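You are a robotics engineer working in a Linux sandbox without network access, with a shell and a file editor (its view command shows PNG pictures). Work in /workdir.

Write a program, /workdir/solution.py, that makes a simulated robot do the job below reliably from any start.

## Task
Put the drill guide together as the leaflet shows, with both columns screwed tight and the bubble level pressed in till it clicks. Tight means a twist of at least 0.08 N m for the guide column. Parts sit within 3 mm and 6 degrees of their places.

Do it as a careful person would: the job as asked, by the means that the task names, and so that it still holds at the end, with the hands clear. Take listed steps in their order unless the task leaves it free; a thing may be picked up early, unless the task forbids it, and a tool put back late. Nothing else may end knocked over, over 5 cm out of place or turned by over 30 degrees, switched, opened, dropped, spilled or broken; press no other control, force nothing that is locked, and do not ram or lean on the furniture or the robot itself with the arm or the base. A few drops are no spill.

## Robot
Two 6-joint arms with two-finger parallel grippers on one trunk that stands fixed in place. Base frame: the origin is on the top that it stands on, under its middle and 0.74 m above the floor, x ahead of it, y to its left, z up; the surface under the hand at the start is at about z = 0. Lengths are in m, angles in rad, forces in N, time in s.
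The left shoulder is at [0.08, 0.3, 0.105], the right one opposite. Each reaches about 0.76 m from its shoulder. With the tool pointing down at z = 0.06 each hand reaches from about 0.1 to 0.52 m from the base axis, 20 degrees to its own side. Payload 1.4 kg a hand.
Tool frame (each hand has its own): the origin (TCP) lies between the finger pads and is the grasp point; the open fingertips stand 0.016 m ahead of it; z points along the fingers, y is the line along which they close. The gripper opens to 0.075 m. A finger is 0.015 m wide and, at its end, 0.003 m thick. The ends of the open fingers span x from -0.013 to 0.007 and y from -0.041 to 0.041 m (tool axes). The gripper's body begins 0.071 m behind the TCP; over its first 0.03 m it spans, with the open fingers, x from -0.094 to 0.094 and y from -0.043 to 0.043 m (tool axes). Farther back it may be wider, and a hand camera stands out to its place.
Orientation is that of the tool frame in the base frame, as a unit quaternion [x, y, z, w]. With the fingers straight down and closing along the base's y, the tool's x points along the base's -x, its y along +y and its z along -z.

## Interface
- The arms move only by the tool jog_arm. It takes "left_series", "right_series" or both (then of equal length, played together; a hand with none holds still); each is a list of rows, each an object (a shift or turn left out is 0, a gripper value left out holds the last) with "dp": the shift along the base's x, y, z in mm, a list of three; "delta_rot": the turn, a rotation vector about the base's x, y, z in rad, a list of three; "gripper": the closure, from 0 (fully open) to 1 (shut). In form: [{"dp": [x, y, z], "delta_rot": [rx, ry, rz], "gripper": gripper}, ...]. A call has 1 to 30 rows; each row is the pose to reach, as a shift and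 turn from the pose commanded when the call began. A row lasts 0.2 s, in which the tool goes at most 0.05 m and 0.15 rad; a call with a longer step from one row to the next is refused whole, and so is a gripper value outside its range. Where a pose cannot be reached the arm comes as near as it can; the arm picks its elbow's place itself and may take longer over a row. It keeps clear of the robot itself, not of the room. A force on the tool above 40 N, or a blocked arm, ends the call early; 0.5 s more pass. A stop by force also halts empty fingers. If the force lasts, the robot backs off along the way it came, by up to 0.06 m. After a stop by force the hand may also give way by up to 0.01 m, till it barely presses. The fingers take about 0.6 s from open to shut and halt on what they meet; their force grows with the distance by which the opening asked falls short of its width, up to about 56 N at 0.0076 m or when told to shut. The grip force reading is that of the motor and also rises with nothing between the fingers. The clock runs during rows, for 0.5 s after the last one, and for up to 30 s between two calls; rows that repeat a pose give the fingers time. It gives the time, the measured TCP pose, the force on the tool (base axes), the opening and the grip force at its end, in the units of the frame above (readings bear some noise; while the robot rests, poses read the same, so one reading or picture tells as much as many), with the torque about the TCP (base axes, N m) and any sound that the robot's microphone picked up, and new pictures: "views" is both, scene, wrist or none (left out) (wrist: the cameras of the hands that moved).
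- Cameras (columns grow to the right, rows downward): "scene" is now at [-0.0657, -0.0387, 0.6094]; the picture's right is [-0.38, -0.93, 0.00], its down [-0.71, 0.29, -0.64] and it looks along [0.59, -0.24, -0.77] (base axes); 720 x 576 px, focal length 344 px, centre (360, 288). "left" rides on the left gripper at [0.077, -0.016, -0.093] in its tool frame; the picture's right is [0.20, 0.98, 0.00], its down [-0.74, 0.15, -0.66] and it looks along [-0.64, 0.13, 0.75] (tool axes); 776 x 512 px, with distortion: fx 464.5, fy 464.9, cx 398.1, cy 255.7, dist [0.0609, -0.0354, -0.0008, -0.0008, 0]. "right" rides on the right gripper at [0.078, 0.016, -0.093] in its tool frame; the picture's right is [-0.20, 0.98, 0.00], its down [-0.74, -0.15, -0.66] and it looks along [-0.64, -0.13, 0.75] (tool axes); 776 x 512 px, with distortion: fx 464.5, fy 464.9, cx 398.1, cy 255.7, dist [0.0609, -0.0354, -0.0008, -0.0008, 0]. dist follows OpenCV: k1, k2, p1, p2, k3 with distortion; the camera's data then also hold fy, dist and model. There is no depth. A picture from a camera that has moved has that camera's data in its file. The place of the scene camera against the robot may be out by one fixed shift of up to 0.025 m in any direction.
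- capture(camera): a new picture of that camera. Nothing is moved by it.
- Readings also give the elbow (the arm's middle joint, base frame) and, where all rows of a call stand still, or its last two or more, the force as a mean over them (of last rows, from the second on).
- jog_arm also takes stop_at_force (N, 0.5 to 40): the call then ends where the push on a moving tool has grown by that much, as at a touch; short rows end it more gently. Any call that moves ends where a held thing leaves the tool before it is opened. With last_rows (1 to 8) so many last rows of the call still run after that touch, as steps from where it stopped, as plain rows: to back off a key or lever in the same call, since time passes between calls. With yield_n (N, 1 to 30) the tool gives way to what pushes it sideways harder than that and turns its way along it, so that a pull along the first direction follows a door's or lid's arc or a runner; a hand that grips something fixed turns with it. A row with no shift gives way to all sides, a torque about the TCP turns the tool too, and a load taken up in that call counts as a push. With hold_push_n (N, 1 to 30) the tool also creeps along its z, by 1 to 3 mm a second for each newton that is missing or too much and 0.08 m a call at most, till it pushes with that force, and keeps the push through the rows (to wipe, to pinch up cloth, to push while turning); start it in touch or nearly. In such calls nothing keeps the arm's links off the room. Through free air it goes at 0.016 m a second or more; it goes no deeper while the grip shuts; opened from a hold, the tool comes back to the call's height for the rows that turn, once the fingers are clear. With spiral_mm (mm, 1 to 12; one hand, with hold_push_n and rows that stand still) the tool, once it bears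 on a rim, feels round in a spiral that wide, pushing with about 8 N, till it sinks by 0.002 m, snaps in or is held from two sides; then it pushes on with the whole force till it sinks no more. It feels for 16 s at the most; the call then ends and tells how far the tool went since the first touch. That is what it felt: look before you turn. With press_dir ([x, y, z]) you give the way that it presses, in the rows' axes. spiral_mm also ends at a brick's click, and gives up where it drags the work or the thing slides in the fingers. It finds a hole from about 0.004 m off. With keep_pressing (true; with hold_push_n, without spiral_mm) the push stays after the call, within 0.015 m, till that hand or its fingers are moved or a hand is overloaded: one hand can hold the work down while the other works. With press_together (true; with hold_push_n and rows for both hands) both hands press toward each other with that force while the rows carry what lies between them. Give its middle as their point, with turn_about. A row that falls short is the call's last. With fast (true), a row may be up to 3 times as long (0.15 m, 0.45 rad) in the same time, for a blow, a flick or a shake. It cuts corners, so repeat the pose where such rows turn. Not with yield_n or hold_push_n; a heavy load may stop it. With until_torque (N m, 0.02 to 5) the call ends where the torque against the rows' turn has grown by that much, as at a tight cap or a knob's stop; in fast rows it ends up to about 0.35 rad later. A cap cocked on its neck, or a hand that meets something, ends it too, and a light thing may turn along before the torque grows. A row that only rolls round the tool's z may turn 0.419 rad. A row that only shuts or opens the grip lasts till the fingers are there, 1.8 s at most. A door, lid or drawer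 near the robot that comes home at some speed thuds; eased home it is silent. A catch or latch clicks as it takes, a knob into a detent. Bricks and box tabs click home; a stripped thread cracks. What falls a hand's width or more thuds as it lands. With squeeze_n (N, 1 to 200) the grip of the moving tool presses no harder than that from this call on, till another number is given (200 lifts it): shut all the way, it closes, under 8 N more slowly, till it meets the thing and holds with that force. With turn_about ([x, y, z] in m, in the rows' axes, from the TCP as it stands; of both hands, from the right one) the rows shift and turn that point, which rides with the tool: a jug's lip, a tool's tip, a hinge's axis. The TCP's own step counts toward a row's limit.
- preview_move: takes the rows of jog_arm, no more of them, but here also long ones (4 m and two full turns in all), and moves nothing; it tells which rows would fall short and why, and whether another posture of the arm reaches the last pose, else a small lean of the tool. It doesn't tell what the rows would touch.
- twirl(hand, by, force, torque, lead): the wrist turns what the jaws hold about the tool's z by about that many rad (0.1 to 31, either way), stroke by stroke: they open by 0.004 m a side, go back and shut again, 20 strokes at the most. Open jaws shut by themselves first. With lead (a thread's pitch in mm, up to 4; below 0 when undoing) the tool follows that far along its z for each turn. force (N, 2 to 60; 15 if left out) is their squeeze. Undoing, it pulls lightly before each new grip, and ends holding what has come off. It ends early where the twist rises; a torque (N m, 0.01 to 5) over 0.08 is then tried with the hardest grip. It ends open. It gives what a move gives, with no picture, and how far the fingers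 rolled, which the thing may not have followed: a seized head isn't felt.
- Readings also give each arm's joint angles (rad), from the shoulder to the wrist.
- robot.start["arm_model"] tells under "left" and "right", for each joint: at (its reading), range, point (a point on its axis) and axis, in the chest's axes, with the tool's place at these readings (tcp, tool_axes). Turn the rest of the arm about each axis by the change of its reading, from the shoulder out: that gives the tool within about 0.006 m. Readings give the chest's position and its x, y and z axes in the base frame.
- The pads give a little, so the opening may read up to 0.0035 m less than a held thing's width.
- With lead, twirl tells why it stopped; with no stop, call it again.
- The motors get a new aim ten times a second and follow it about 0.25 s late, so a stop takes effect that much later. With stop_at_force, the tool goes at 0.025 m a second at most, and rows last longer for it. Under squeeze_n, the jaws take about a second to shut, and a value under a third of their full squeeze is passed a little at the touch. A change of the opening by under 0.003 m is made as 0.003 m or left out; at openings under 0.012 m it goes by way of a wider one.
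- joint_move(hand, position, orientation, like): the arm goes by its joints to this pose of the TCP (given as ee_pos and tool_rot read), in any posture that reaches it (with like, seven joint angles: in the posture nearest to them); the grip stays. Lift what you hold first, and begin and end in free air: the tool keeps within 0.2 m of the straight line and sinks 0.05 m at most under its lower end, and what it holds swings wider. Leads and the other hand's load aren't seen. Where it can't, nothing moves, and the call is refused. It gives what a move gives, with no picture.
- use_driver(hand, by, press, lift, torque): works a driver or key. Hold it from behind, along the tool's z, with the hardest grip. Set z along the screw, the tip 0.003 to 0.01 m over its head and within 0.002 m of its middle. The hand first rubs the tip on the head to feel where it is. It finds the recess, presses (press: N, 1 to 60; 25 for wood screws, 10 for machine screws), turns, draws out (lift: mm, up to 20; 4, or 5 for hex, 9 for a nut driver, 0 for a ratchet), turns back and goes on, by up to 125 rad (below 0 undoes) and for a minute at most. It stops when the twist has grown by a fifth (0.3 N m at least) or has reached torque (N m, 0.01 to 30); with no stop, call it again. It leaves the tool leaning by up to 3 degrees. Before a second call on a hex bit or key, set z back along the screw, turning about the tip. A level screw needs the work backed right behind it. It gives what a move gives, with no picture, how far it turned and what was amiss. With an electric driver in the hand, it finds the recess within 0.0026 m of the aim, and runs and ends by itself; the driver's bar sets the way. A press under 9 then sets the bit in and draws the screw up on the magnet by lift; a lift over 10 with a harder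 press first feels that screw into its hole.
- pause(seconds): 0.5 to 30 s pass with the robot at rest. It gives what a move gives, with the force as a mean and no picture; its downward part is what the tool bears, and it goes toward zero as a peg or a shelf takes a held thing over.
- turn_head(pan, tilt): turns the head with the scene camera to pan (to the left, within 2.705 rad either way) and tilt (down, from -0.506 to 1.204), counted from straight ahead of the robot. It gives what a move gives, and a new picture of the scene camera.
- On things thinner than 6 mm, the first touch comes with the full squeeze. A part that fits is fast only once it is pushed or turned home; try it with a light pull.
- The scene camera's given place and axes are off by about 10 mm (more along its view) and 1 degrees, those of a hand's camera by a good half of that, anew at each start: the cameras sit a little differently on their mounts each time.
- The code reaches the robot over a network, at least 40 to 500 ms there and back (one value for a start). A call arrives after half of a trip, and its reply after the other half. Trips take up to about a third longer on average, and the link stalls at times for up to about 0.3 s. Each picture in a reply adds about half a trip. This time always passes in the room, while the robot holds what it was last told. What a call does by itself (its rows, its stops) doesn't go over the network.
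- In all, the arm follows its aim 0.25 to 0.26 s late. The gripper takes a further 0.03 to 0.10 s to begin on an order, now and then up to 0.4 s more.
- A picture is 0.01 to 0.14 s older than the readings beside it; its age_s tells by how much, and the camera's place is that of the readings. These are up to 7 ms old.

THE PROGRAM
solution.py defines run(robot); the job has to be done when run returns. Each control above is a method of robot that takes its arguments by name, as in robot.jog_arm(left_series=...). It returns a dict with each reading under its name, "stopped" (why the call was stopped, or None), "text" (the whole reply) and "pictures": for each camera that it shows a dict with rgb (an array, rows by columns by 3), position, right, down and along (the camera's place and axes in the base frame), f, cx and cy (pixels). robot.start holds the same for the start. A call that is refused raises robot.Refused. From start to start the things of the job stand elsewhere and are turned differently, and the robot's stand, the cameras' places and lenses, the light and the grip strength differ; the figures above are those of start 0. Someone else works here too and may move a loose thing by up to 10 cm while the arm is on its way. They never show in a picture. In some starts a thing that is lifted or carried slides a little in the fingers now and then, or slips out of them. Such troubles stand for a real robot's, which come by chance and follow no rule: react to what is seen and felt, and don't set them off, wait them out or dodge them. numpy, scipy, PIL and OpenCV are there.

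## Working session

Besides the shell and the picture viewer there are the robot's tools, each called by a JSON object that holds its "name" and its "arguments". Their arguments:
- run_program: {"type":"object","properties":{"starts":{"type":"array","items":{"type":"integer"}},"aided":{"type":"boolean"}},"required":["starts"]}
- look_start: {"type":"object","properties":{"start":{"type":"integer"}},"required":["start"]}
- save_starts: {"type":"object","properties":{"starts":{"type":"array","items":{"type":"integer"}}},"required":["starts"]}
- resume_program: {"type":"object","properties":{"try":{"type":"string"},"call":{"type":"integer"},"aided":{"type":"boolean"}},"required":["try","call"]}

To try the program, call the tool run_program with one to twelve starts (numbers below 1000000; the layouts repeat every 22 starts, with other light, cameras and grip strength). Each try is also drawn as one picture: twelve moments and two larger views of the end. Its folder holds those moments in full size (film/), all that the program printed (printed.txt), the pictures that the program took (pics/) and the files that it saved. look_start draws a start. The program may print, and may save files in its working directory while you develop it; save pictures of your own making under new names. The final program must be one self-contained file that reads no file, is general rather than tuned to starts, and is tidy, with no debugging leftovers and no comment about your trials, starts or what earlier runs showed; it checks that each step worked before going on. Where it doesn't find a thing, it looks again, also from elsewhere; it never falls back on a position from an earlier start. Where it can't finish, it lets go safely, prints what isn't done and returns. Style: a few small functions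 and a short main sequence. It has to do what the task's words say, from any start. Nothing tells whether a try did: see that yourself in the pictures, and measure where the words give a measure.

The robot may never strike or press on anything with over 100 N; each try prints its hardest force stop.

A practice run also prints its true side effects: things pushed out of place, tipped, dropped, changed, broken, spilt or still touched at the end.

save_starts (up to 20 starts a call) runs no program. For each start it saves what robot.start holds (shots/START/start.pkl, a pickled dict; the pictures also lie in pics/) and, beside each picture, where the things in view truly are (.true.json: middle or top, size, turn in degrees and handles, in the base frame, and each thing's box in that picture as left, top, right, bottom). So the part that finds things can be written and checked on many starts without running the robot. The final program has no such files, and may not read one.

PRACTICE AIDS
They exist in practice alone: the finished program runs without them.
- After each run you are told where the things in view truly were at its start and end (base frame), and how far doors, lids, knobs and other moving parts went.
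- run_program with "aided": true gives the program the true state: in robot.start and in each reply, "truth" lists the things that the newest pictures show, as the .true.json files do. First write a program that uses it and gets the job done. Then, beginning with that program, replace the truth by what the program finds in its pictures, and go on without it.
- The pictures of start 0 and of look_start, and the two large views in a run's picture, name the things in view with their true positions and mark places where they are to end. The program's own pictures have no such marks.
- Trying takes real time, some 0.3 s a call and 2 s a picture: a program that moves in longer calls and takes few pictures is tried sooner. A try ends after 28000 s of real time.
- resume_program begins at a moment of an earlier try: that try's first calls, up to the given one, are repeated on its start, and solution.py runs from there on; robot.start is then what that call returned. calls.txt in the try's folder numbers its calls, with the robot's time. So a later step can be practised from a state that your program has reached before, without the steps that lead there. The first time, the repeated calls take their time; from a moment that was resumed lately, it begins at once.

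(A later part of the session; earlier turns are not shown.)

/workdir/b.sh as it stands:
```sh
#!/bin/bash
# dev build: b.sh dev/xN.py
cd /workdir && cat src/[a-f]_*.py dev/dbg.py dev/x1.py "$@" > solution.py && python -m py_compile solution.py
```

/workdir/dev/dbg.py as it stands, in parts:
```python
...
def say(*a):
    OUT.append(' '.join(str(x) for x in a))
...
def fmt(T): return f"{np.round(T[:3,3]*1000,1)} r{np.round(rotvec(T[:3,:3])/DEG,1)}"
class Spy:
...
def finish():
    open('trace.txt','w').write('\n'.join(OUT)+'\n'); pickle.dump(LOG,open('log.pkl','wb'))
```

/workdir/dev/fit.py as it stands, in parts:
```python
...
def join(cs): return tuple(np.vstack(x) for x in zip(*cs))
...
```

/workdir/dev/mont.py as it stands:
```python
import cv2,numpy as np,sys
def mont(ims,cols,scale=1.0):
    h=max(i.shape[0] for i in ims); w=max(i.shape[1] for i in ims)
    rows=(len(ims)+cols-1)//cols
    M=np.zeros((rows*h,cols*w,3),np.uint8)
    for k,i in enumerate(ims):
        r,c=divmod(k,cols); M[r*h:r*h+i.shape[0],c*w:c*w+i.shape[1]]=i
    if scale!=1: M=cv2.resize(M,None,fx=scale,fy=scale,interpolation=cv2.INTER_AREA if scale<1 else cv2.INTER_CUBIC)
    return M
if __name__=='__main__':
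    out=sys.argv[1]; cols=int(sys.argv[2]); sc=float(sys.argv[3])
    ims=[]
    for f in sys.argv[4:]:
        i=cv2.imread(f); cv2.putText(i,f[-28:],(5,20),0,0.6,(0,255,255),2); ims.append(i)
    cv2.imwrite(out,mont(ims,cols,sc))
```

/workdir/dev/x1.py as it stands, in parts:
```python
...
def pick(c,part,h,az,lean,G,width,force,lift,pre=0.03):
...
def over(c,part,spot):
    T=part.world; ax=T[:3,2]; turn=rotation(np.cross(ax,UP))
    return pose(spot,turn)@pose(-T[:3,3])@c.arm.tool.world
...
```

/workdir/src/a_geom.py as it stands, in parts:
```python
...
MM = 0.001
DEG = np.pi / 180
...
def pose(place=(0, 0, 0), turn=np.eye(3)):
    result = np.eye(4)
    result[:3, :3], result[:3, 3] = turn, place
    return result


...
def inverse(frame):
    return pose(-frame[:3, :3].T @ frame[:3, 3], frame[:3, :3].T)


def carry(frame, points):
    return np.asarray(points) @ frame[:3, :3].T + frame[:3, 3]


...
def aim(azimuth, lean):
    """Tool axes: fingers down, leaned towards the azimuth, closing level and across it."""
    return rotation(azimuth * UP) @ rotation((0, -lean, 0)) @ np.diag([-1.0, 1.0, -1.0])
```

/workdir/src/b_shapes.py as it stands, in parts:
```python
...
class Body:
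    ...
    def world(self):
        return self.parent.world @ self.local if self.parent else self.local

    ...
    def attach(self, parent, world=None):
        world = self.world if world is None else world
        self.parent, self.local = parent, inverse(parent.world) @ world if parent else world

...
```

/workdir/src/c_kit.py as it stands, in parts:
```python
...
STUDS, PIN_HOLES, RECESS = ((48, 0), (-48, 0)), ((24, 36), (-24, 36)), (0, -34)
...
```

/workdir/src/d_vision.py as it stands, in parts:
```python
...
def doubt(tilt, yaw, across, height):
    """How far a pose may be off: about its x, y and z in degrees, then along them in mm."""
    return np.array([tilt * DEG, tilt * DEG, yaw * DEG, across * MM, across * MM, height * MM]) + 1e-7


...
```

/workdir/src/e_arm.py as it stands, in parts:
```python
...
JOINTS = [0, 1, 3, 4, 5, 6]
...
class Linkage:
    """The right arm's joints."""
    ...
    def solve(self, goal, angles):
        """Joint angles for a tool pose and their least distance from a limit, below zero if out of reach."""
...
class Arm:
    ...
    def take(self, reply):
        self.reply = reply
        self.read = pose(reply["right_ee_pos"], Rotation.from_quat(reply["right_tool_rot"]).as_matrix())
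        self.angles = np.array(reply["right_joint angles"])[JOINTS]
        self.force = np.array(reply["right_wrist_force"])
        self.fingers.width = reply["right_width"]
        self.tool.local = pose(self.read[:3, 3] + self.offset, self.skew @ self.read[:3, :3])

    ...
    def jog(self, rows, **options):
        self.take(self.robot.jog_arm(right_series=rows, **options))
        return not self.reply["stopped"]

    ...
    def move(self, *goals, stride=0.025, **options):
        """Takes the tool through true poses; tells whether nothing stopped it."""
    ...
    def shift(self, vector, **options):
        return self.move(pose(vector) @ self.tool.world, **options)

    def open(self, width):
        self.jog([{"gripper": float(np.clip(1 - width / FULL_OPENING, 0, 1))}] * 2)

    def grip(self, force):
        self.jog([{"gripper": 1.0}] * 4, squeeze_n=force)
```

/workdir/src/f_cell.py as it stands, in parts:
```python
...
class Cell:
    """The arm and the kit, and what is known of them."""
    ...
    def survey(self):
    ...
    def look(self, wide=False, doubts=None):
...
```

View /workdir/dev/m1.png

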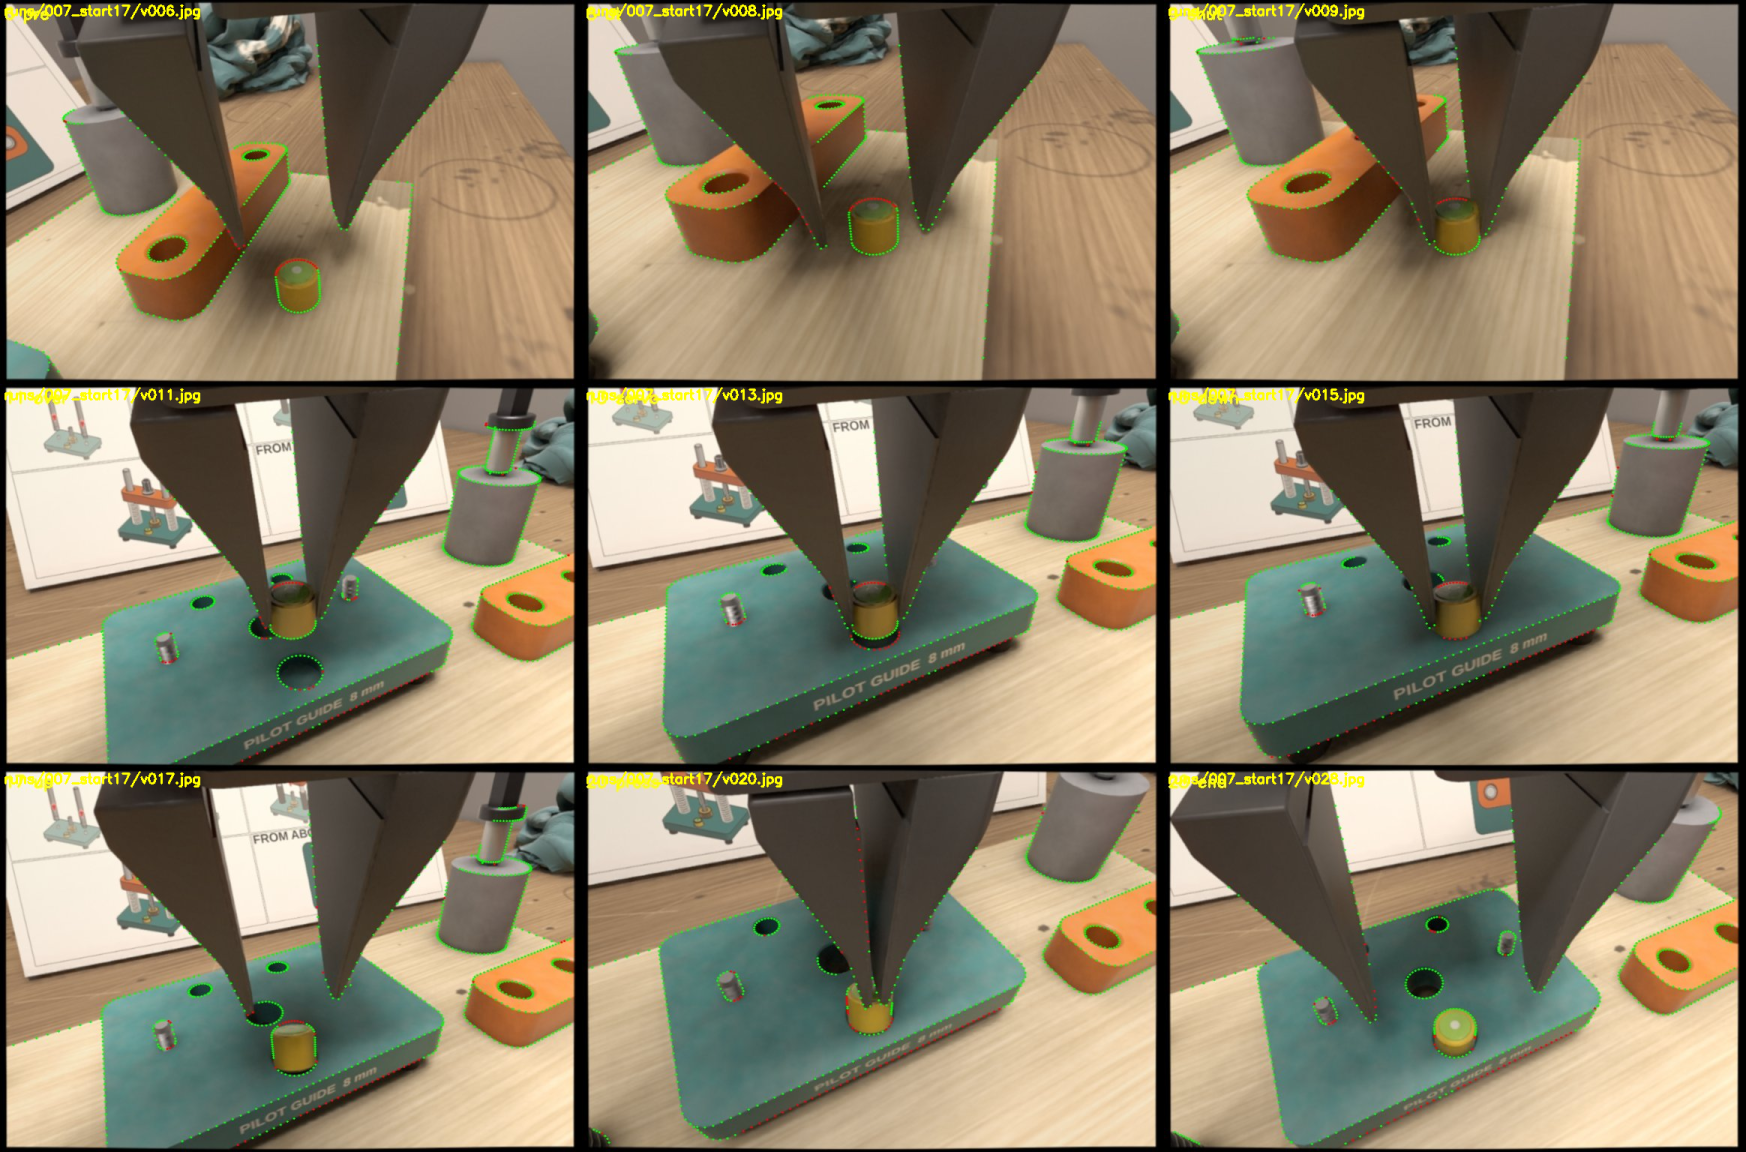

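```bash
cd /workdir
cat > dev/env.py <<'EOF'
import glob,pickle,numpy as np,sys
exec(''.join(open(f).read() for f in sorted(glob.glob('/workdir/src/[a-z]_*.py')) if not f.endswith('z_main.py')))
np.set_printoptions(linewidth=220,suppress=True,precision=2)
def load_start(n): return pickle.load(open(f'/workdir/shots/{n}/start.pkl','rb'))
EOF
cat > dev/r1.py <<'EOF'
exec(open('/workdir/dev/env.py').read())
st=load_start(17); L=Linkage(st); q0=np.array(st['right_joint angles'])[JOINTS]
print(L.limits.T)
for name,P in (('far',(.463,-.089)),('near',(.367,-.089)),('near2',(.352,-.122))):
  for z in (.125,.15):
    print(name,z,'az',list(range(-60,151,15)))
    for lean in (0,10,15,20,25,30,35,40):
        row=[]
        for az in range(-60,151,15):
            q=q0
            for t in (.33,.66,1): q,m=L.solve(pose(np.array((.4,-.3,.13))*(1-t)+t*np.array((*P,z)),aim(az*DEG*t,lean*DEG*t)),q)
            row.append(m)
        print('  ',lean,' '.join(f'{m:5.2f}' if m>0 else '    .' for m in row))
EOF
python dev/r1.py
```

```text
[[-2.58 -1.54  0.03 -1.54  0.03 -2.06]
 [ 3.02  2.06  3.05  1.54  3.11  2.06]]
far 0.125 az [-60, -45, -30, -15, 0, 15, 30, 45, 60, 75, 90, 105, 120, 135, 150]
   0     .     .     .     .     .     .     .     .     .     .     .     .     .     .     .
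   10     .     .     .     .     .     .     .     .     .     .     .     .     .     .     .
   15     .     .  0.04  0.12  0.18  0.21  0.22  0.20  0.16  0.10  0.02     .     .     .     .
   20     .  0.01  0.15  0.26  0.34  0.38  0.39  0.37  0.31  0.22  0.10     .     .     .     .
   25     .  0.05  0.24  0.38  0.48  0.54  0.55  0.52  0.45  0.34  0.18     .     .     .     .
   30     .  0.10  0.32  0.49  0.62  0.69  0.70  0.67  0.58  0.45  0.25  0.01     .     .     .
   35     .  0.13  0.40  0.61  0.75  0.83  0.85  0.81  0.71  0.55  0.32  0.04     .     .     .
   40     .  0.17  0.48  0.72  0.89  0.98  1.00  0.95  0.84  0.65  0.39  0.05     .     .     .
far 0.15 az [-60, -45, -30, -15, 0, 15, 30, 45, 60, 75, 90, 105, 120, 135, 150]
   0     .     .     .     .     .     .     .     .     .     .     .     .     .     .     .
   10     .     .     .     .     .     .     .     .     .     .     .     .     .     .     .
   15     .     .     .     .  0.02  0.06  0.07  0.05  0.00     .     .     .     .     .     .
   20     .     .     .  0.13  0.21  0.26  0.27  0.25  0.19  0.09     .     .     .     .     .
   25     .     .  0.11  0.26  0.37  0.43  0.44  0.42  0.34  0.22  0.05     .     .     .     .
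   30     .     .  0.20  0.39  0.51  0.58  0.60  0.57  0.48  0.33  0.13     .     .     .     .
   35     .  0.00  0.29  0.51  0.65  0.73  0.75  0.71  0.61  0.44  0.21     .     .     .     .
   40     .  0.04  0.38  0.62  0.79  0.88  0.90  0.86  0.74  0.55  0.28     .     .     .     .
near 0.125 az [-60, -45, -30, -15, 0, 15, 30, 45, 60, 75, 90, 105, 120, 135, 150]
   0  0.14  0.12  0.10  0.08  0.06  0.05  0.04  0.04  0.05  0.07  0.09  0.11  0.13  0.15  0.15
   10  0.11  0.16  0.20  0.24  0.27  0.29  0.30  0.29  0.28  0.26  0.22  0.18  0.14  0.10  0.05
   15  0.09  0.17  0.25  0.31  0.37  0.40  0.42  0.41  0.39  0.35  0.29  0.22  0.14  0.06     .
   20  0.07  0.18  0.29  0.39  0.47  0.52  0.54  0.53  0.50  0.44  0.35  0.25  0.14  0.02     .
   25  0.04  0.19  0.33  0.46  0.56  0.63  0.66  0.65  0.61  0.53  0.41  0.28  0.13     .     .
   30  0.00  0.19  0.37  0.54  0.66  0.74  0.78  0.77  0.72  0.62  0.47  0.30  0.12     .     .
   35     .  0.19  0.41  0.61  0.76  0.86  0.90  0.89  0.83  0.71  0.54  0.32  0.10     .     .
   40     .  0.18  0.45  0.69  0.86  0.98  1.02  1.01  0.94  0.80  0.60  0.34  0.07     .     .
near 0.15 az [-60, -45, -30, -15, 0, 15, 30, 45, 60, 75, 90, 105, 120, 135, 150]
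   0  0.04  0.01     .     .     .     .     .     .     .     .     .  0.00  0.02  0.05  0.06
   10  0.01  0.05  0.09  0.13  0.16  0.18  0.19  0.19  0.17  0.15  0.12  0.08  0.03     .     .
   15     .  0.07  0.14  0.21  0.26  0.30  0.32  0.31  0.29  0.24  0.18  0.11  0.03     .     .
   20     .  0.08  0.19  0.29  0.36  0.41  0.44  0.43  0.40  0.34  0.25  0.15  0.03     .     .
   25     .  0.08  0.23  0.36  0.46  0.53  0.56  0.55  0.51  0.43  0.31  0.17  0.02     .     .
   30     .  0.09  0.27  0.44  0.56  0.64  0.68  0.67  0.62  0.52  0.37  0.20  0.01     .     .
   35     .  0.09  0.31  0.51  0.66  0.76  0.80  0.79  0.73  0.61  0.44  0.22     .     .     .
   40     .  0.08  0.35  0.59  0.76  0.88  0.92  0.91  0.84  0.70  0.50  0.24     .     .     .
near2 0.125 az [-60, -45, -30, -15, 0, 15, 30, 45, 60, 75, 90, 105, 120, 135, 150]
   0  0.18  0.17  0.15  0.14  0.13  0.12  0.12  0.12  0.13  0.14  0.15  0.16  0.18  0.19  0.11
   10  0.17  0.21  0.25  0.29  0.32  0.33  0.34  0.34  0.32  0.29  0.26  0.22  0.17  0.13  0.02
   15  0.15  0.23  0.30  0.36  0.41  0.44  0.45  0.44  0.42  0.37  0.31  0.24  0.17  0.09     .
   20  0.14  0.24  0.34  0.43  0.50  0.54  0.56  0.55  0.51  0.45  0.36  0.26  0.15  0.05     .
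   25  0.11  0.25  0.39  0.50  0.59  0.65  0.67  0.66  0.61  0.52  0.41  0.28  0.14  0.00     .
   30  0.08  0.26  0.43  0.58  0.69  0.76  0.78  0.77  0.70  0.60  0.46  0.29  0.11     .     .
   35  0.05  0.26  0.47  0.65  0.78  0.87  0.90  0.87  0.80  0.68  0.50  0.30  0.09     .     .
   40  0.01  0.26  0.50  0.72  0.88  0.97  0.95  0.96  0.90  0.75  0.55  0.30  0.05     .     .
near2 0.15 az [-60, -45, -30, -15, 0, 15, 30, 45, 60, 75, 90, 105, 120, 135, 150]
   0  0.08  0.06  0.05  0.03  0.02  0.01  0.01  0.01  0.02  0.03  0.05  0.06  0.08  0.09  0.10
   10  0.06  0.11  0.15  0.19  0.21  0.23  0.24  0.23  0.22  0.19  0.16  0.12  0.07  0.03     .
   15  0.05  0.13  0.20  0.26  0.31  0.34  0.35  0.34  0.31  0.27  0.21  0.14  0.06     .     .
   20  0.03  0.14  0.24  0.33  0.40  0.44  0.46  0.45  0.41  0.35  0.26  0.16  0.05     .     .
   25  0.01  0.15  0.29  0.40  0.49  0.55  0.57  0.56  0.51  0.42  0.31  0.18  0.03     .     .
   30     .  0.16  0.33  0.48  0.59  0.66  0.68  0.67  0.60  0.50  0.36  0.19  0.01     .     .
   35     .  0.16  0.37  0.55  0.68  0.77  0.80  0.78  0.70  0.58  0.40  0.20     .     .     .
   40     .  0.16  0.41  0.62  0.78  0.88  0.91  0.89  0.80  0.66  0.45  0.20     .     .     .
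```

```bash
cd /workdir && cat > dev/x2.py <<'EOF'
def main(robot):
    c=Cell(robot); arm=c.arm; kit=c.kit; c.survey(); say('board',fmt(kit.board.local))
    p=kit.parts['column'][0]
    arm.move(pose((.26,-.14,.135),aim(90*DEG,0))); c.look(wide=True)
    pick(c,p,88,95,0,(-2,0,2),40,20,50,pre=.02)
    at=STUDS[1]; base=kit.base
    spot=lambda h: carry(base.world,np.array([*at,42+h])*MM)
    arm.move(over(c,p,spot(5))); c.look(tag='over',wide=True)
    for k in range(5):
        arm.move(over(c,p,spot(2.5)),stride=.008); c.look(tag='servo')
        e=p.world[:3,3]-spot(2.5); say('   err',np.round(e*1000,2),np.round(p.world[:2,2]/DEG,2))
        if np.linalg.norm(e[:2])<.4*MM: break
    for k in range(4):
        arm.jog([{'dp':[0,0,-3]}]*2); c.look(tag='down'); say('   rel',fmt(inverse(base.world)@p.world))
        if arm.force[2]>4: break
    say(list(arm.reply))
    p.attach(base); c.held=None
    for k in range(4):
        arm.take(robot.twirl(hand='right',by=3.0,force=15,lead=1.25)); c.look(tag='twirl',doubts={p:doubt(2,0,1,3)}); say('   rel',fmt(p.local))
def run(robot):
    try: main(Spy(robot))
    finally: finish()
EOF
./b.sh dev/x2.py
```

```text
(no output)
```

{"name": "run_program", "arguments": {"starts": [17]}}

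```text
start 17: the program ran to its end; ended at 144 s after 50 calls; force stops 0; side effects: guide column1 is still touched; picture: runs/008_start17/film.png
truly, at the start (base frame, m): drill guide base middle [0.4, -0.105, 0.033], turned 0.0 degrees; guide bushing middle [0.185, -0.197, 0.026], turned 0.0 degrees; fence pin middle [0.237, -0.197, 0.033], turned 0.0 degrees; fence pin middle [0.283, -0.197, 0.033], turned 0.0 degrees; return spring middle [0.212, -0.133, 0.047], turned 0.0 degrees; return spring middle [0.277, -0.133, 0.047], turned 0.0 degrees; guide carriage middle [0.58, -0.147, 0.024], turned 0.0 degrees; drill spindle middle [0.6, -0.066, 0.079], turned 0.0 degrees; bubble level middle [0.54, -0.203, 0.02], turned 0.0 degrees; guide column middle [0.175, -0.07, 0.087], turned 0.0 degrees; guide column middle [0.25, -0.07, 0.087], turned 0.0 degrees; drill guide leaflet middle [0.479, 0.143, 0.133], turned -7.0 degrees; drill guide parts board middle [0.4, -0.135, 0.013], turned 0.0 degrees; bit stand middle [0.6, -0.067, 0.043], turned 0.0 degrees
truly, at the end (base frame, m): drill guide base middle [0.4, -0.105, 0.033], turned 0.0 degrees; guide bushing middle [0.185, -0.197, 0.026], turned 0.0 degrees; fence pin middle [0.237, -0.197, 0.033], turned 0.0 degrees; fence pin middle [0.283, -0.197, 0.033], turned 0.0 degrees; return spring middle [0.212, -0.133, 0.047], turned 0.0 degrees; return spring middle [0.277, -0.133, 0.047], turned 0.0 degrees; guide carriage middle [0.58, -0.147, 0.024], turned 0.0 degrees; drill spindle middle [0.6, -0.066, 0.079], turned 0.0 degrees; guide column middle [0.175, -0.07, 0.087], turned 0.0 degrees; guide column middle [0.352, -0.105, 0.122], turned -163.0 degrees; drill guide parts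 board middle [0.4, -0.135, 0.013], turned 0.0 degrees; drill guide leaflet middle [0.479, 0.143, 0.133], turned -7.0 degrees; bit stand middle [0.6, -0.067, 0.043], turned 0.0 degrees
```

```bash
cd /workdir && tail -n +9 runs/008_start17/trace.txt | cut -c1-400; python dev/mont.py dev/m1.png 3 0.75 $(ls runs/008_start17/v*.jpg | tail -n +4 | awk 'NR%2==1' | head -9)
```

```text
  [10] t12 n3 dp[ 0.5 38.8 15.9] dr[-5.   0.3  3.7]  -> [ 260.8 -141.8  137. ] F[-1.  -1.7 -0.7] M[ 0.05 -0.01  0.03] w75.0 gf0.0
  pic6  tcp[ 260.7 -140.8  135.3] off[-0.1  1.  -1.7] sk[-0.5  1.1 -2. ] boar58/1.00 base314/0.85 colu161/0.98 colu37/0.97 spri110/0.98 spri105/0.98
  [12] t14 n2 dp[0 0 0] dr[0. 0. 0.] g0.47  -> [ 261.  -141.7  137.3] F[0.8 0.4 1.1] M[0.02 0.03 0.01] w40.0 gf0.1
  [13] t16 n5 dp[ -8.7  73.3 -13.6] dr[0.3 0.1 4.9]  -> [252.3 -69.5 123.3] F[-1.3 -1.3 -1.2] M[ 0.   -0.02  0.02] w40.0 gf0.1
  pic7 pre tcp[253.6 -70.4 120.8] off[ 1.3 -0.9 -2.5] sk[-0.8  1.  -2.1] boar50/1.00 base126/0.84 colu178/0.92 colu155/0.93 spri10/1.00
  [15] t18 n2 dp[-1.4  3.  -8.8] dr[ 0.4 -0.1  0.3]  -> [251.3 -66.1 115.2] F[-0.2  0.5  1.3] M[-0.01 -0.01 -0.02] w40.0 gf0.1
  pic8 pre2 tcp[253.2 -67.9 112.3] off[ 1.9 -1.8 -2.9] sk[-0.8  0.9 -2.2] boar49/0.98 base123/0.86 colu174/0.93 colu147/0.93
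  [17] t20 n3 dp[ -1.2   0.5 -10.3] dr[ 0.1  0.2 -0.1]  -> [250.2 -66.  104.6] F[0.3 0.3 0.6] M[-0.02 -0.03  0.02] w40.0 gf0.1
  pic9 at tcp[252.1 -68.1 102. ] off[ 1.9 -2.1 -2.6] sk[-0.8  1.  -2.3] boar46/1.00 base121/0.85 colu150/0.81 colu139/0.93 spri15/1.00
   grasp err [ 0.6  0.1 -0. ] r[ 0.2  0.2 -0.2]
  [19] t23 n4 dp[0 0 0] dr[0. 0. 0.] g1.00 squeeze_n=20 -> [250.4 -65.3 104.3] F[-0.4  0.   0.1] M[0.02 0.04 0.  ] w15.6 gf16.6
  pic10 shut tcp[252.  -67.2 101.7] off[ 1.6 -1.9 -2.6] sk[-0.6  1.3 -2.1] boar46/1.00 base120/0.84 colu78/0.83 colu138/0.89 spri12/1.00
   grasp [-1.1  0.1 89.7] r[ 132.9 -120.8   -0.4]
  [21] t26 n7 dp[ 0.  0. 50.] dr[0. 0. 0.]  -> [250.1 -64.7 153.6] F[ 0.2 -2.3 -3.6] M[-0.01 -0.07 -0.03] w15.6 gf16.0
  pic11 lift tcp[252.5 -66.1 150.9] off[ 2.4 -1.4 -2.7] sk[-0.4  1.1 -2. ] boar52/1.00 base154/0.88 colu78/0.95 colu178/0.93
     held [252.3 -64.4  61. ] r[-0.   0.2 -0.3] inhand [-0.7  0.3 89.9] r[ 132.7 -120.6   -0.5] d [-0.1 -0.4 -0.1] r[-0.2  0.2 -0. ]
  [23] t28 n6 dp[101.6 -36.5  -2. ] dr[ 0.  -0.2 -0. ]  -> [ 352.3 -101.4  151. ] F[-2.  -2.2 -3. ] M[-0.04 -0.07 -0.02] w15.6 gf16.2
  pic12 over tcp[ 353.4 -101.1  148.9] off[ 1.1  0.3 -2.1] sk[-0.1  1.3 -2.1] boar66/1.00 base222/0.96 colu78/0.72 colu24/1.00 spri38/1.00
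     held [353.3 -99.   59. ] r[ 0.5 -0.  -0.6] inhand [-0.6  0.2 89.9] r[ 132.9 -120.8   -0.5] d [-0.1 -0.5 -0.2] r[ 0. -0.  0.]
  [25] t30 n2 dp[ 0.7 -0.8 -2.5] dr[-0.5  0.  -0. ]  -> [ 352.3 -102.3  148.7] F[ 0.1  0.7 -1.7] M[0.02 0.01 0.01] w15.6 gf16.0
  pic13 servo tcp[ 352.8 -101.7  146.4] off[ 0.5  0.6 -2.3] sk[-0.3  1.3 -2.1] boar66/0.98 base223/0.97 colu78/0.79 colu25/1.00 spri43/1.00
     held [ 352.1 -100.    56.5] r[ 0.4  0.3 -0.6] inhand [-0.6  0.2 89.9] r[ 133.  -120.9   -0.3] d [-0.1 -0.4 -0.2] r[ 0.2 -0.1  0. ]
   err [-1.89  0.58 -0.01] [ 0.32 -0.36]
  [27] t32 n2 dp[ 1.4 -0.   0. ] dr[-0.4 -0.3 -0. ]  -> [ 353.8 -101.6  148.3] F[-2.2 -2.1 -2.6] M[ 0.02  0.03 -0.03] w15.6 gf16.2
  pic14 servo tcp[ 354.4 -100.9  146.2] off[ 0.6  0.7 -2.1] sk[-0.2  1.2 -2.1] boar65/1.00 base218/0.97 colu78/0.76 colu21/1.00 spri42/1.00 carr10/1.00
     held [353.8 -99.5  56.3] r[ 0.1  0.3 -0.6] inhand [-0.7  0.3 89.9] r[ 133.  -120.9   -0.3] d [-0.1 -0.4 -0.2] r[ 0.2 -0.   0. ]
   err [-0.05  1.   -0.19] [ 0.25 -0.13]
  [29] t34 n2 dp[-0.3 -0.8  0.2] dr[-0.1 -0.3 -0. ]  -> [ 353.1 -101.8  148. ] F[ 4.7  3.2 -0.5] M[-0.02 -0.01  0.03] w15.6 gf15.8
  pic15 servo tcp[ 353.9 -101.7  145.3] off[ 0.8  0.1 -2.7] sk[-0.2  1.2 -2.1] boar64/1.00 base215/0.95 colu79/0.85 colu21/1.00 spri48/1.00 carr11/1.00
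     held [ 353.9 -101.2   55.4] r[ 0.1 -0.2 -0.6] inhand [-0.7  0.1 89.9] r[-133.1  120.9   -0.1] d [-0.  -0.4 -0.1] r[ 0.7 -0.2  0. ]
   err [ 0.11 -0.69 -1.11] [-0.25 -0.11]
  [31] t36 n2 dp[0.3 0.9 1.1] dr[-0.1  0.2 -0. ]  -> [ 353.8 -101.3  149.5] F[-3.  -3.5 -4.2] M[ 0.05 -0.06 -0.05] w15.6 gf15.9
  pic16 servo tcp[ 354.8 -100.7  147.3] off[ 1.   0.6 -2.2] sk[-0.1  1.  -2.2] boar65/1.00 base216/0.96 colu78/0.91 colu20/1.00 spri43/1.00 carr12/1.00 stan10/1.00
     held [ 354.9 -100.    57.4] r[ 0.1 -0.2 -0.6] inhand [-0.7  0.2 89.9] r[-133.1  121.    -0.1] d [-0.1 -0.4 -0.1] r[ 0.6 -0.1  0. ]
   err [1.11 0.48 0.91] [-0.21 -0.14]
  [33] t37 n2 dp[-0.8 -0.3 -0.9] dr[-0.1  0.2 -0. ]  -> [ 352.8 -101.1  149. ] F[ 1.9  1.2 -1.5] M[ 0.02  0.   -0.04] w15.6 gf16.1
  pic17 servo tcp[ 353.9 -101.2  146.3] off[ 1.1 -0.1 -2.7] sk[-0.1  1.2 -2.3] boar65/1.00 base213/0.97 colu78/0.83 colu23/1.00 spri47/1.00 carr11/1.00
     held [ 353.6 -100.8   56.5] r[-0.1  0.  -0.5] inhand [-0.7  0.2 89.9] r[-133.2  121.    -0.1] d [-0.1 -0.4 -0.1] r[ 0.6 -0.1  0. ]
   err [-0.18 -0.34 -0.04] [0.04 0.06]
  [35] t39 n2 dp[ 0  0 -3] dr[0. 0. 0.]  -> [ 352.6 -101.8  146.3] F[ 1.   1.1 -1.9] M[0.01 0.01 0.01] w15.6 gf16.1
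  pic18 down tcp[ 353.4 -101.7  143.7] off[ 0.8  0.1 -2.6] sk[-0.3  1.2 -2.2] boar63/1.00 base214/0.95 colu78/0.83 colu22/1.00 spri49/1.00 carr10/1.00
     held [ 353.  -101.3   53.8] r[-0.3  0.  -0.5] inhand [-0.7  0.1 89.9] r[-133.2  121.1    0.1] d [-0.  -0.4 -0.1] r[ 0.5 -0.2  0. ]
   rel [-48.8  -0.9  41.8] r[-0.3  0.  -0.1]
  [37] t41 n2 dp[ 0  0 -3] dr[0. 0. 0.]  -> [ 352.6 -101.5  142.7] F[ 2.7  2.1 -1.2] M[0.02 0.   0.03] w15.6 gf16.6
  pic19 down tcp[ 353.6 -101.4  140. ] off[ 1.   0.1 -2.7] sk[-0.2  1.2 -2.2] boar63/1.00 base213/0.99 colu78/0.82 colu18/1.00 spri52/1.00
     held [ 353.4 -101.    50.2] r[-0.1 -0.1 -0.5] inhand [-0.8  0.  89.8] r[-133.1  121.     0.1] d [ 0.1 -0.3 -0.1] r[ 0.6 -0.2 -0. ]
   rel [-48.3  -0.5  38.2] r[-0.1 -0.1 -0.1]
  [39] t43 n2 dp[ 0  0 -3] dr[0. 0. 0.]  -> [ 352.9 -102.1  139.5] F[-3.4 -2.9 -6.8] M[-0.05 -0.08 -0.03] w15.6 gf16.4
  pic20 down tcp[ 353.8 -101.5  137.1] off[ 0.9  0.6 -2.4] sk[-0.3  1.2 -2.1] boar63/1.00 base215/0.98 colu78/0.65 colu17/1.00 spri53/1.00
     held [ 353.6 -100.8   47.4] r[-0.3  0.  -0.5] inhand [-1.1 -0.  89.7] r[ 133.2 -121.    -0.2] d [0.1 0.  0. ] r[ 0.4 -0.2  0. ]
   rel [-48.1  -0.8  35.4] r[-0.3  0.   0.1]
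  [41] t44 n2 dp[ 0  0 -3] dr[0. 0. 0.]  -> [ 352.6 -101.8  139.1] F[3.4 3.4 4.9] M[ 0.05  0.09 -0.01] w15.6 gf16.2
  pic21 down tcp[ 353.3 -101.8  137. ] off[ 0.7  0.  -2.1] sk[-0.2  1.2 -2.1] boar63/1.00 base216/0.97 colu78/0.71 colu16/1.00 spri54/1.00
     held [ 353.3 -100.8   47.4] r[-0.4 -0.  -0.5] inhand [-1.3  0.1 89.6] r[ 133.1 -120.9   -0.2] d [0.  0.2 0.1] r[ 0.3 -0.   0. ]
   rel [-48.3  -0.8  35.4] r[-0.4 -0.   0.1]
['stopped', 'text', 'time_s', 'left_ee_pos', 'left_tool_rot', 'left_wrist_force', 'left_moment', 'left_width', 'left_finger_force', 'left_joint angles', 'left_elbow', 'right_ee_pos', 'right_tool_rot', 'right_wrist_force', 'right_moment', 'right_width', 'right_finger_force', 'right_joint angles', 'right_elbow', "right joints allow a turn about the tool's z of", 'chest position', 'chest axes', 'head
  [43] t72 twirl hand=right by=3.0 force=15 lead=1.25 -> [ 351.8 -104.7  136. ] F[1.6 2.4 0.4] M[-0.14 -0.07 -0.01] w15.6 gf16.0 >> fingers rolled: 2.845 strokes: 5 stopped: the arm has no room for the strokes
  pic22 twirl tcp[ 354.1 -103.1  134.7] off[ 2.3  1.6 -1.3] sk[ 0.   1.3 -1.9] boar155/0.94 base169/0.92 bush68/1.00 pin52/0.94 colu83/0.95 colu11/1.00 spri110/0.95 spri110/0.96
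   rel [-48.   -0.2  33.7] r[-0.7  0.3  0.1]
  [45] t121 twirl hand=right by=3.0 force=15 lead=1.25 -> [ 354.  -108.5  134. ] F[-3.  -1.2 -0.3] M[0.05 0.04 0.02] w74.8 gf0.1 >> stopped: the force on the tool changed by as much as was asked; the commanded pose is now the measured one fingers rolled: 0.035 strokes: 2
  pic23 twirl tcp[ 357.2 -108.3  133.3] off[ 3.2  0.2 -0.7] sk[ 0.2  1.4 -2.2] boar99/0.96 base165/0.86 bush28/1.00 pin30/0.93 colu160/0.91 spri84/0.98 spri110/0.96
   rel [-47.9   0.1  34.5] r[-0.1  0.1  0.1]
  [47] t141 twirl hand=right by=3.0 force=15 lead=1.25 -> [ 350.4 -115.7  129.7] F[-0.1 -1.5 -0.5] M[ 0.02 -0.04 -0.01] w0.0 gf3.3 >> fingers rolled: 0.0 strokes: 0 stopped: the grip shut on nothing
  pic24 twirl tcp[ 353.3 -115.7  128.5] off[ 2.9 -0.  -1.2] sk[ 0.2  1.3 -2.1] boar173/0.88 base139/0.87 bush68/1.00 pin23/0.91 pin52/0.94 colu111/0.92 spri110/0.93 spri110/0.95
   rel [-47.9   0.   34.2] r[-0.1  0.2  0.1]
  [49] t144 twirl hand=right by=3.0 force=15 lead=1.25 -> [ 350.4 -115.7  129.7] F[-1.  -1.4 -0.8] M[ 0.03 -0.03  0.  ] w0.0 gf3.1 >> fingers rolled: 0.0 strokes: 0 stopped: the jaws are shut, and hold nothing
  pic25 twirl tcp[ 353.2 -115.9  128.6] off[ 2.8 -0.2 -1.1] sk[ 0.2  1.3 -2.1] boar171/0.87 base139/0.89 bush68/1.00 pin23/0.91 pin52/0.96 colu111/0.92 spri110/0.93 spri110/0.95
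   rel [-47.9   0.   34.3] r[-0.   0.1  0.1]
```

View /workdir/dev/m1.png

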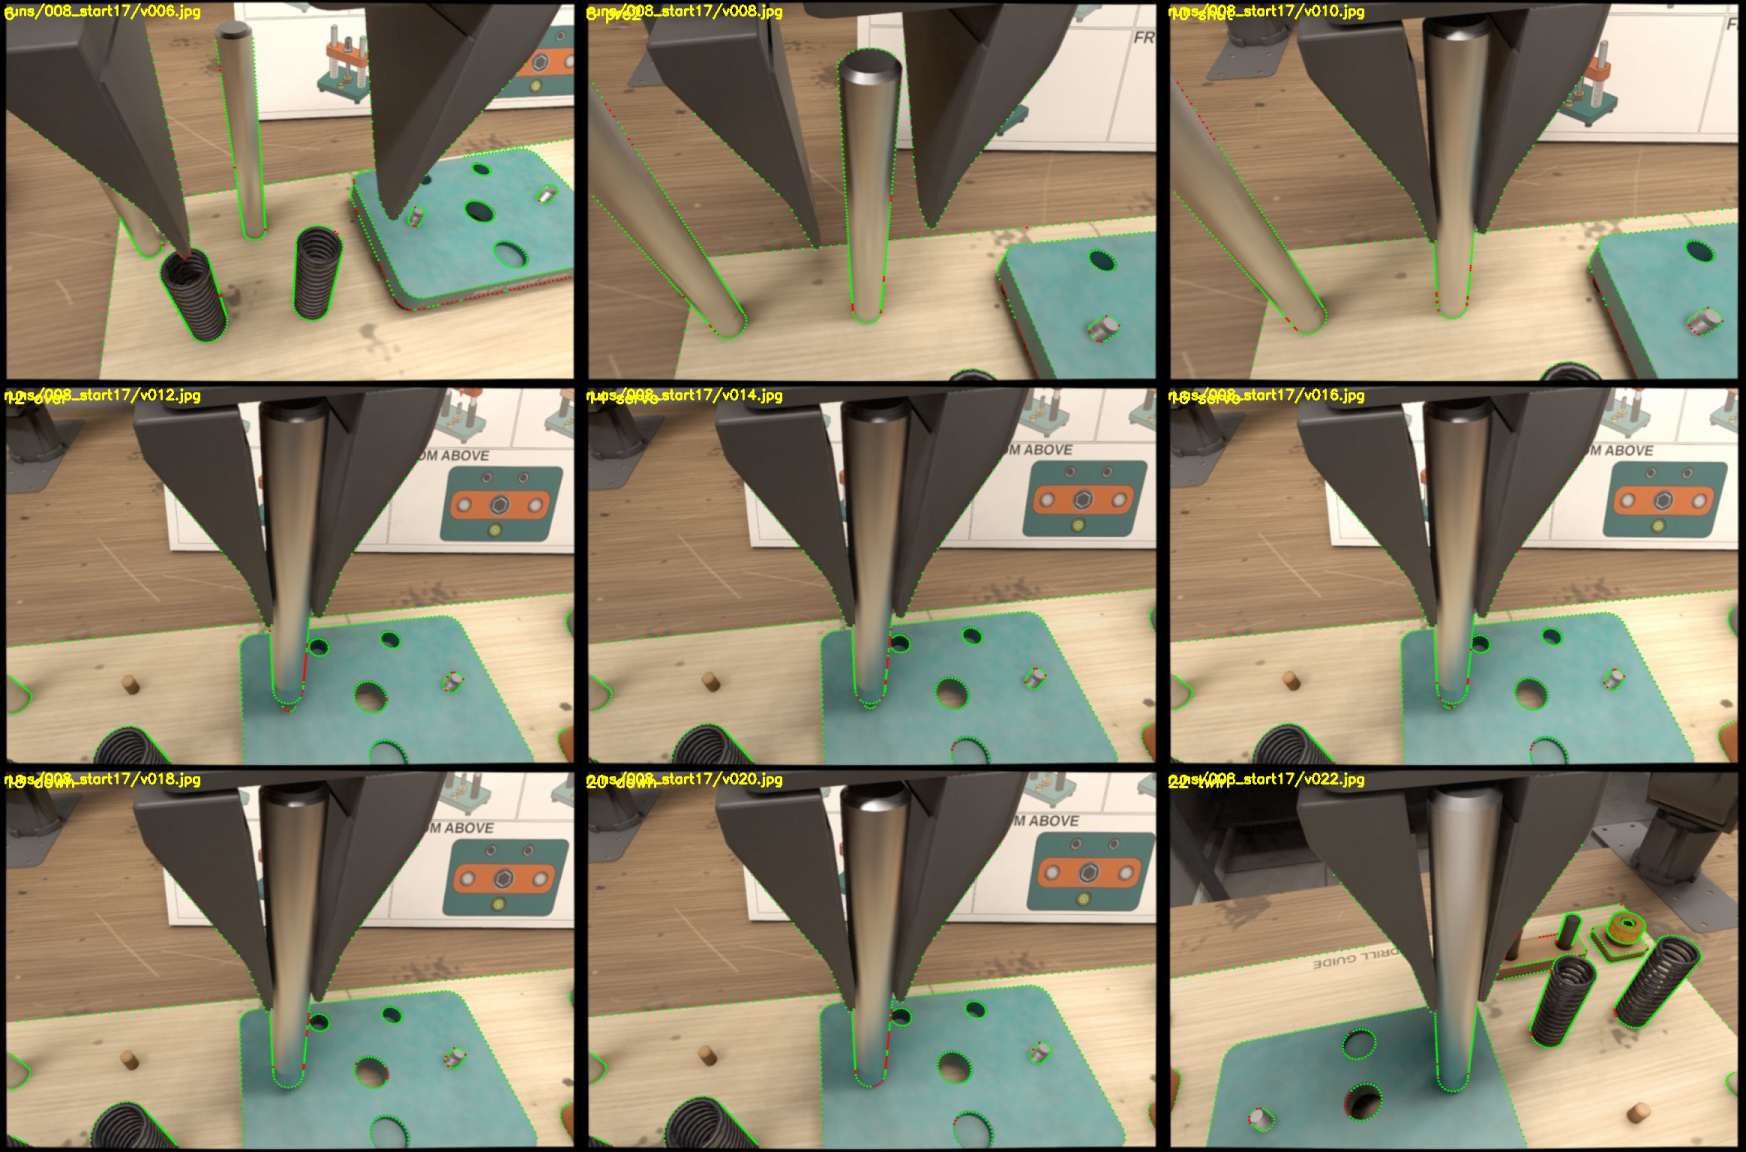

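```bash
cd /workdir
cat >> dev/x1.py <<'EOF'
def tr(robot,*names):
    t=getattr(robot,'truth',None) or []
    if isinstance(t,dict): t=t.get('things',[])
    return ' | '.join(f"{x['name'][-8:]} {np.round(np.array(x['centre'])*1000,1)} y{x['yaw']} t{x.get('tilt')}" for x in t if any(n in x['name'] for n in names))
EOF
cat > dev/x2.py <<'EOF'
def mount(c,p,at,az=75,lean=28,h=80):
    arm=c.arm; base=c.kit.base
    spot=lambda h: carry(base.world,np.array([*at,42+h])*MM)
    arm.move(over(c,p,spot(8))); c.look(tag='over',wide=True)
    for k in range(5):
        arm.move(over(c,p,spot(2.5)),stride=.008); c.look(tag='servo')
        e=p.world[:3,3]-spot(2.5); say('   err',np.round(e*1000,2),np.round(p.world[:2,2]/DEG,2))
        if np.linalg.norm(e[:2])<.6*MM: break
    arm.move(over(c,p,spot(-7.5)),stride=.003); c.look(tag='down'); say('   rel',fmt(inverse(base.world)@p.world))
    arm.open(.03); p.attach(base); p.local=pose((*np.array(at)*MM,p.local[2,3])); c.held=None
def screw(c,p,at,n,force,lean=28,h=80):
    arm=c.arm; base=c.kit.base
    def goal(az,drop=0):
        R=aim(az*DEG,lean*DEG); return pose(carry(p.world,(0,0,(h-drop)*MM))-R@np.array([-1,0,4])*MM,R)
    for k in range(n):
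        c.look(tag='back',doubts={p:doubt(0,0,0,1)}); arm.move(goal(75),stride=.008)
        arm.grip(force); 
        arm.move(*[goal(a,(75-a)/85*.5) for a in np.linspace(75,-10,14)[1:]])
        c.look(tag='turned',doubts={p:doubt(0,0,0,1),base:doubt(0,3,2,0)}); say('   STROKE',k,'z',round(p.local[2,3]*1000,2),'base',fmt(base.local),'M',arm.reply['right_moment'],'F',arm.force,'err',fmt(inverse(goal(-10,.5))@arm.tool.world),tr(arm.robot,'base','column'))
        arm.open(.03); arm.move(*[goal(a) for a in np.linspace(-10,75,14)[1:]])
def main(robot):
    c=Cell(robot); arm=c.arm; kit=c.kit; c.survey(); say('board',fmt(kit.board.local))
    p=kit.parts['column'][0]
    arm.move(pose((.245,-.13,.125),aim(80*DEG,28*DEG))); c.look(wide=True)
    pick(c,p,80,80,28,(-1,0,4),40,20,55,pre=.02)
    mount(c,p,STUDS[0])
    screw(c,p,STUDS[0],20,15)
    arm.shift((0,-.05,.02))
def run(robot):
    try: main(Spy(robot))
    finally: finish()
EOF
./b.sh dev/x2.py
```

```text
(no output)
```

{"name": "run_program", "arguments": {"starts": [17], "aided": true}}

```text
start 17: the program ran to its end; ended at 309 s after 178 calls; force stops 0; side effects: none; picture: runs/009_start17/film.png
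truly, at the start (base frame, m): drill guide base middle [0.4, -0.105, 0.033], turned 0.0 degrees; guide bushing middle [0.185, -0.197, 0.026], turned 0.0 degrees; fence pin middle [0.237, -0.197, 0.033], turned 0.0 degrees; fence pin middle [0.283, -0.197, 0.033], turned 0.0 degrees; return spring middle [0.212, -0.133, 0.047], turned 0.0 degrees; return spring middle [0.277, -0.133, 0.047], turned 0.0 degrees; guide carriage middle [0.58, -0.147, 0.024], turned 0.0 degrees; drill spindle middle [0.6, -0.066, 0.079], turned 0.0 degrees; bubble level middle [0.54, -0.203, 0.02], turned 0.0 degrees; guide column middle [0.175, -0.07, 0.087], turned 0.0 degrees; guide column middle [0.25, -0.07, 0.087], turned 0.0 degrees; drill guide leaflet middle [0.479, 0.143, 0.133], turned -7.0 degrees; drill guide parts board middle [0.4, -0.135, 0.013], turned 0.0 degrees; bit stand middle [0.6, -0.067, 0.043], turned 0.0 degrees
truly, at the end (base frame, m): drill guide base middle [0.401, -0.105, 0.033], turned 0.0 degrees; guide bushing middle [0.185, -0.197, 0.026], turned 0.0 degrees; fence pin middle [0.237, -0.197, 0.033], turned 0.0 degrees; fence pin middle [0.283, -0.197, 0.033], turned 0.0 degrees; return spring middle [0.212, -0.133, 0.047], turned 0.0 degrees; return spring middle [0.277, -0.133, 0.047], turned 0.0 degrees; guide carriage middle [0.58, -0.147, 0.024], turned 0.0 degrees; drill spindle middle [0.6, -0.066, 0.079], turned 0.0 degrees; bubble level middle [0.54, -0.203, 0.02], turned 0.0 degrees; guide column middle [0.175, -0.07, 0.087], turned 0.0 degrees; guide column middle [0.449, -0.105, 0.117], turned 0.0 degrees; drill guide parts board middle [0.4, -0.135, 0.013], turned 0.0 degrees; drill guide leaflet middle [0.479, 0.143, 0.133], turned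 -7.0 degrees; bit stand middle [0.6, -0.067, 0.043], turned 0.0 degrees
```

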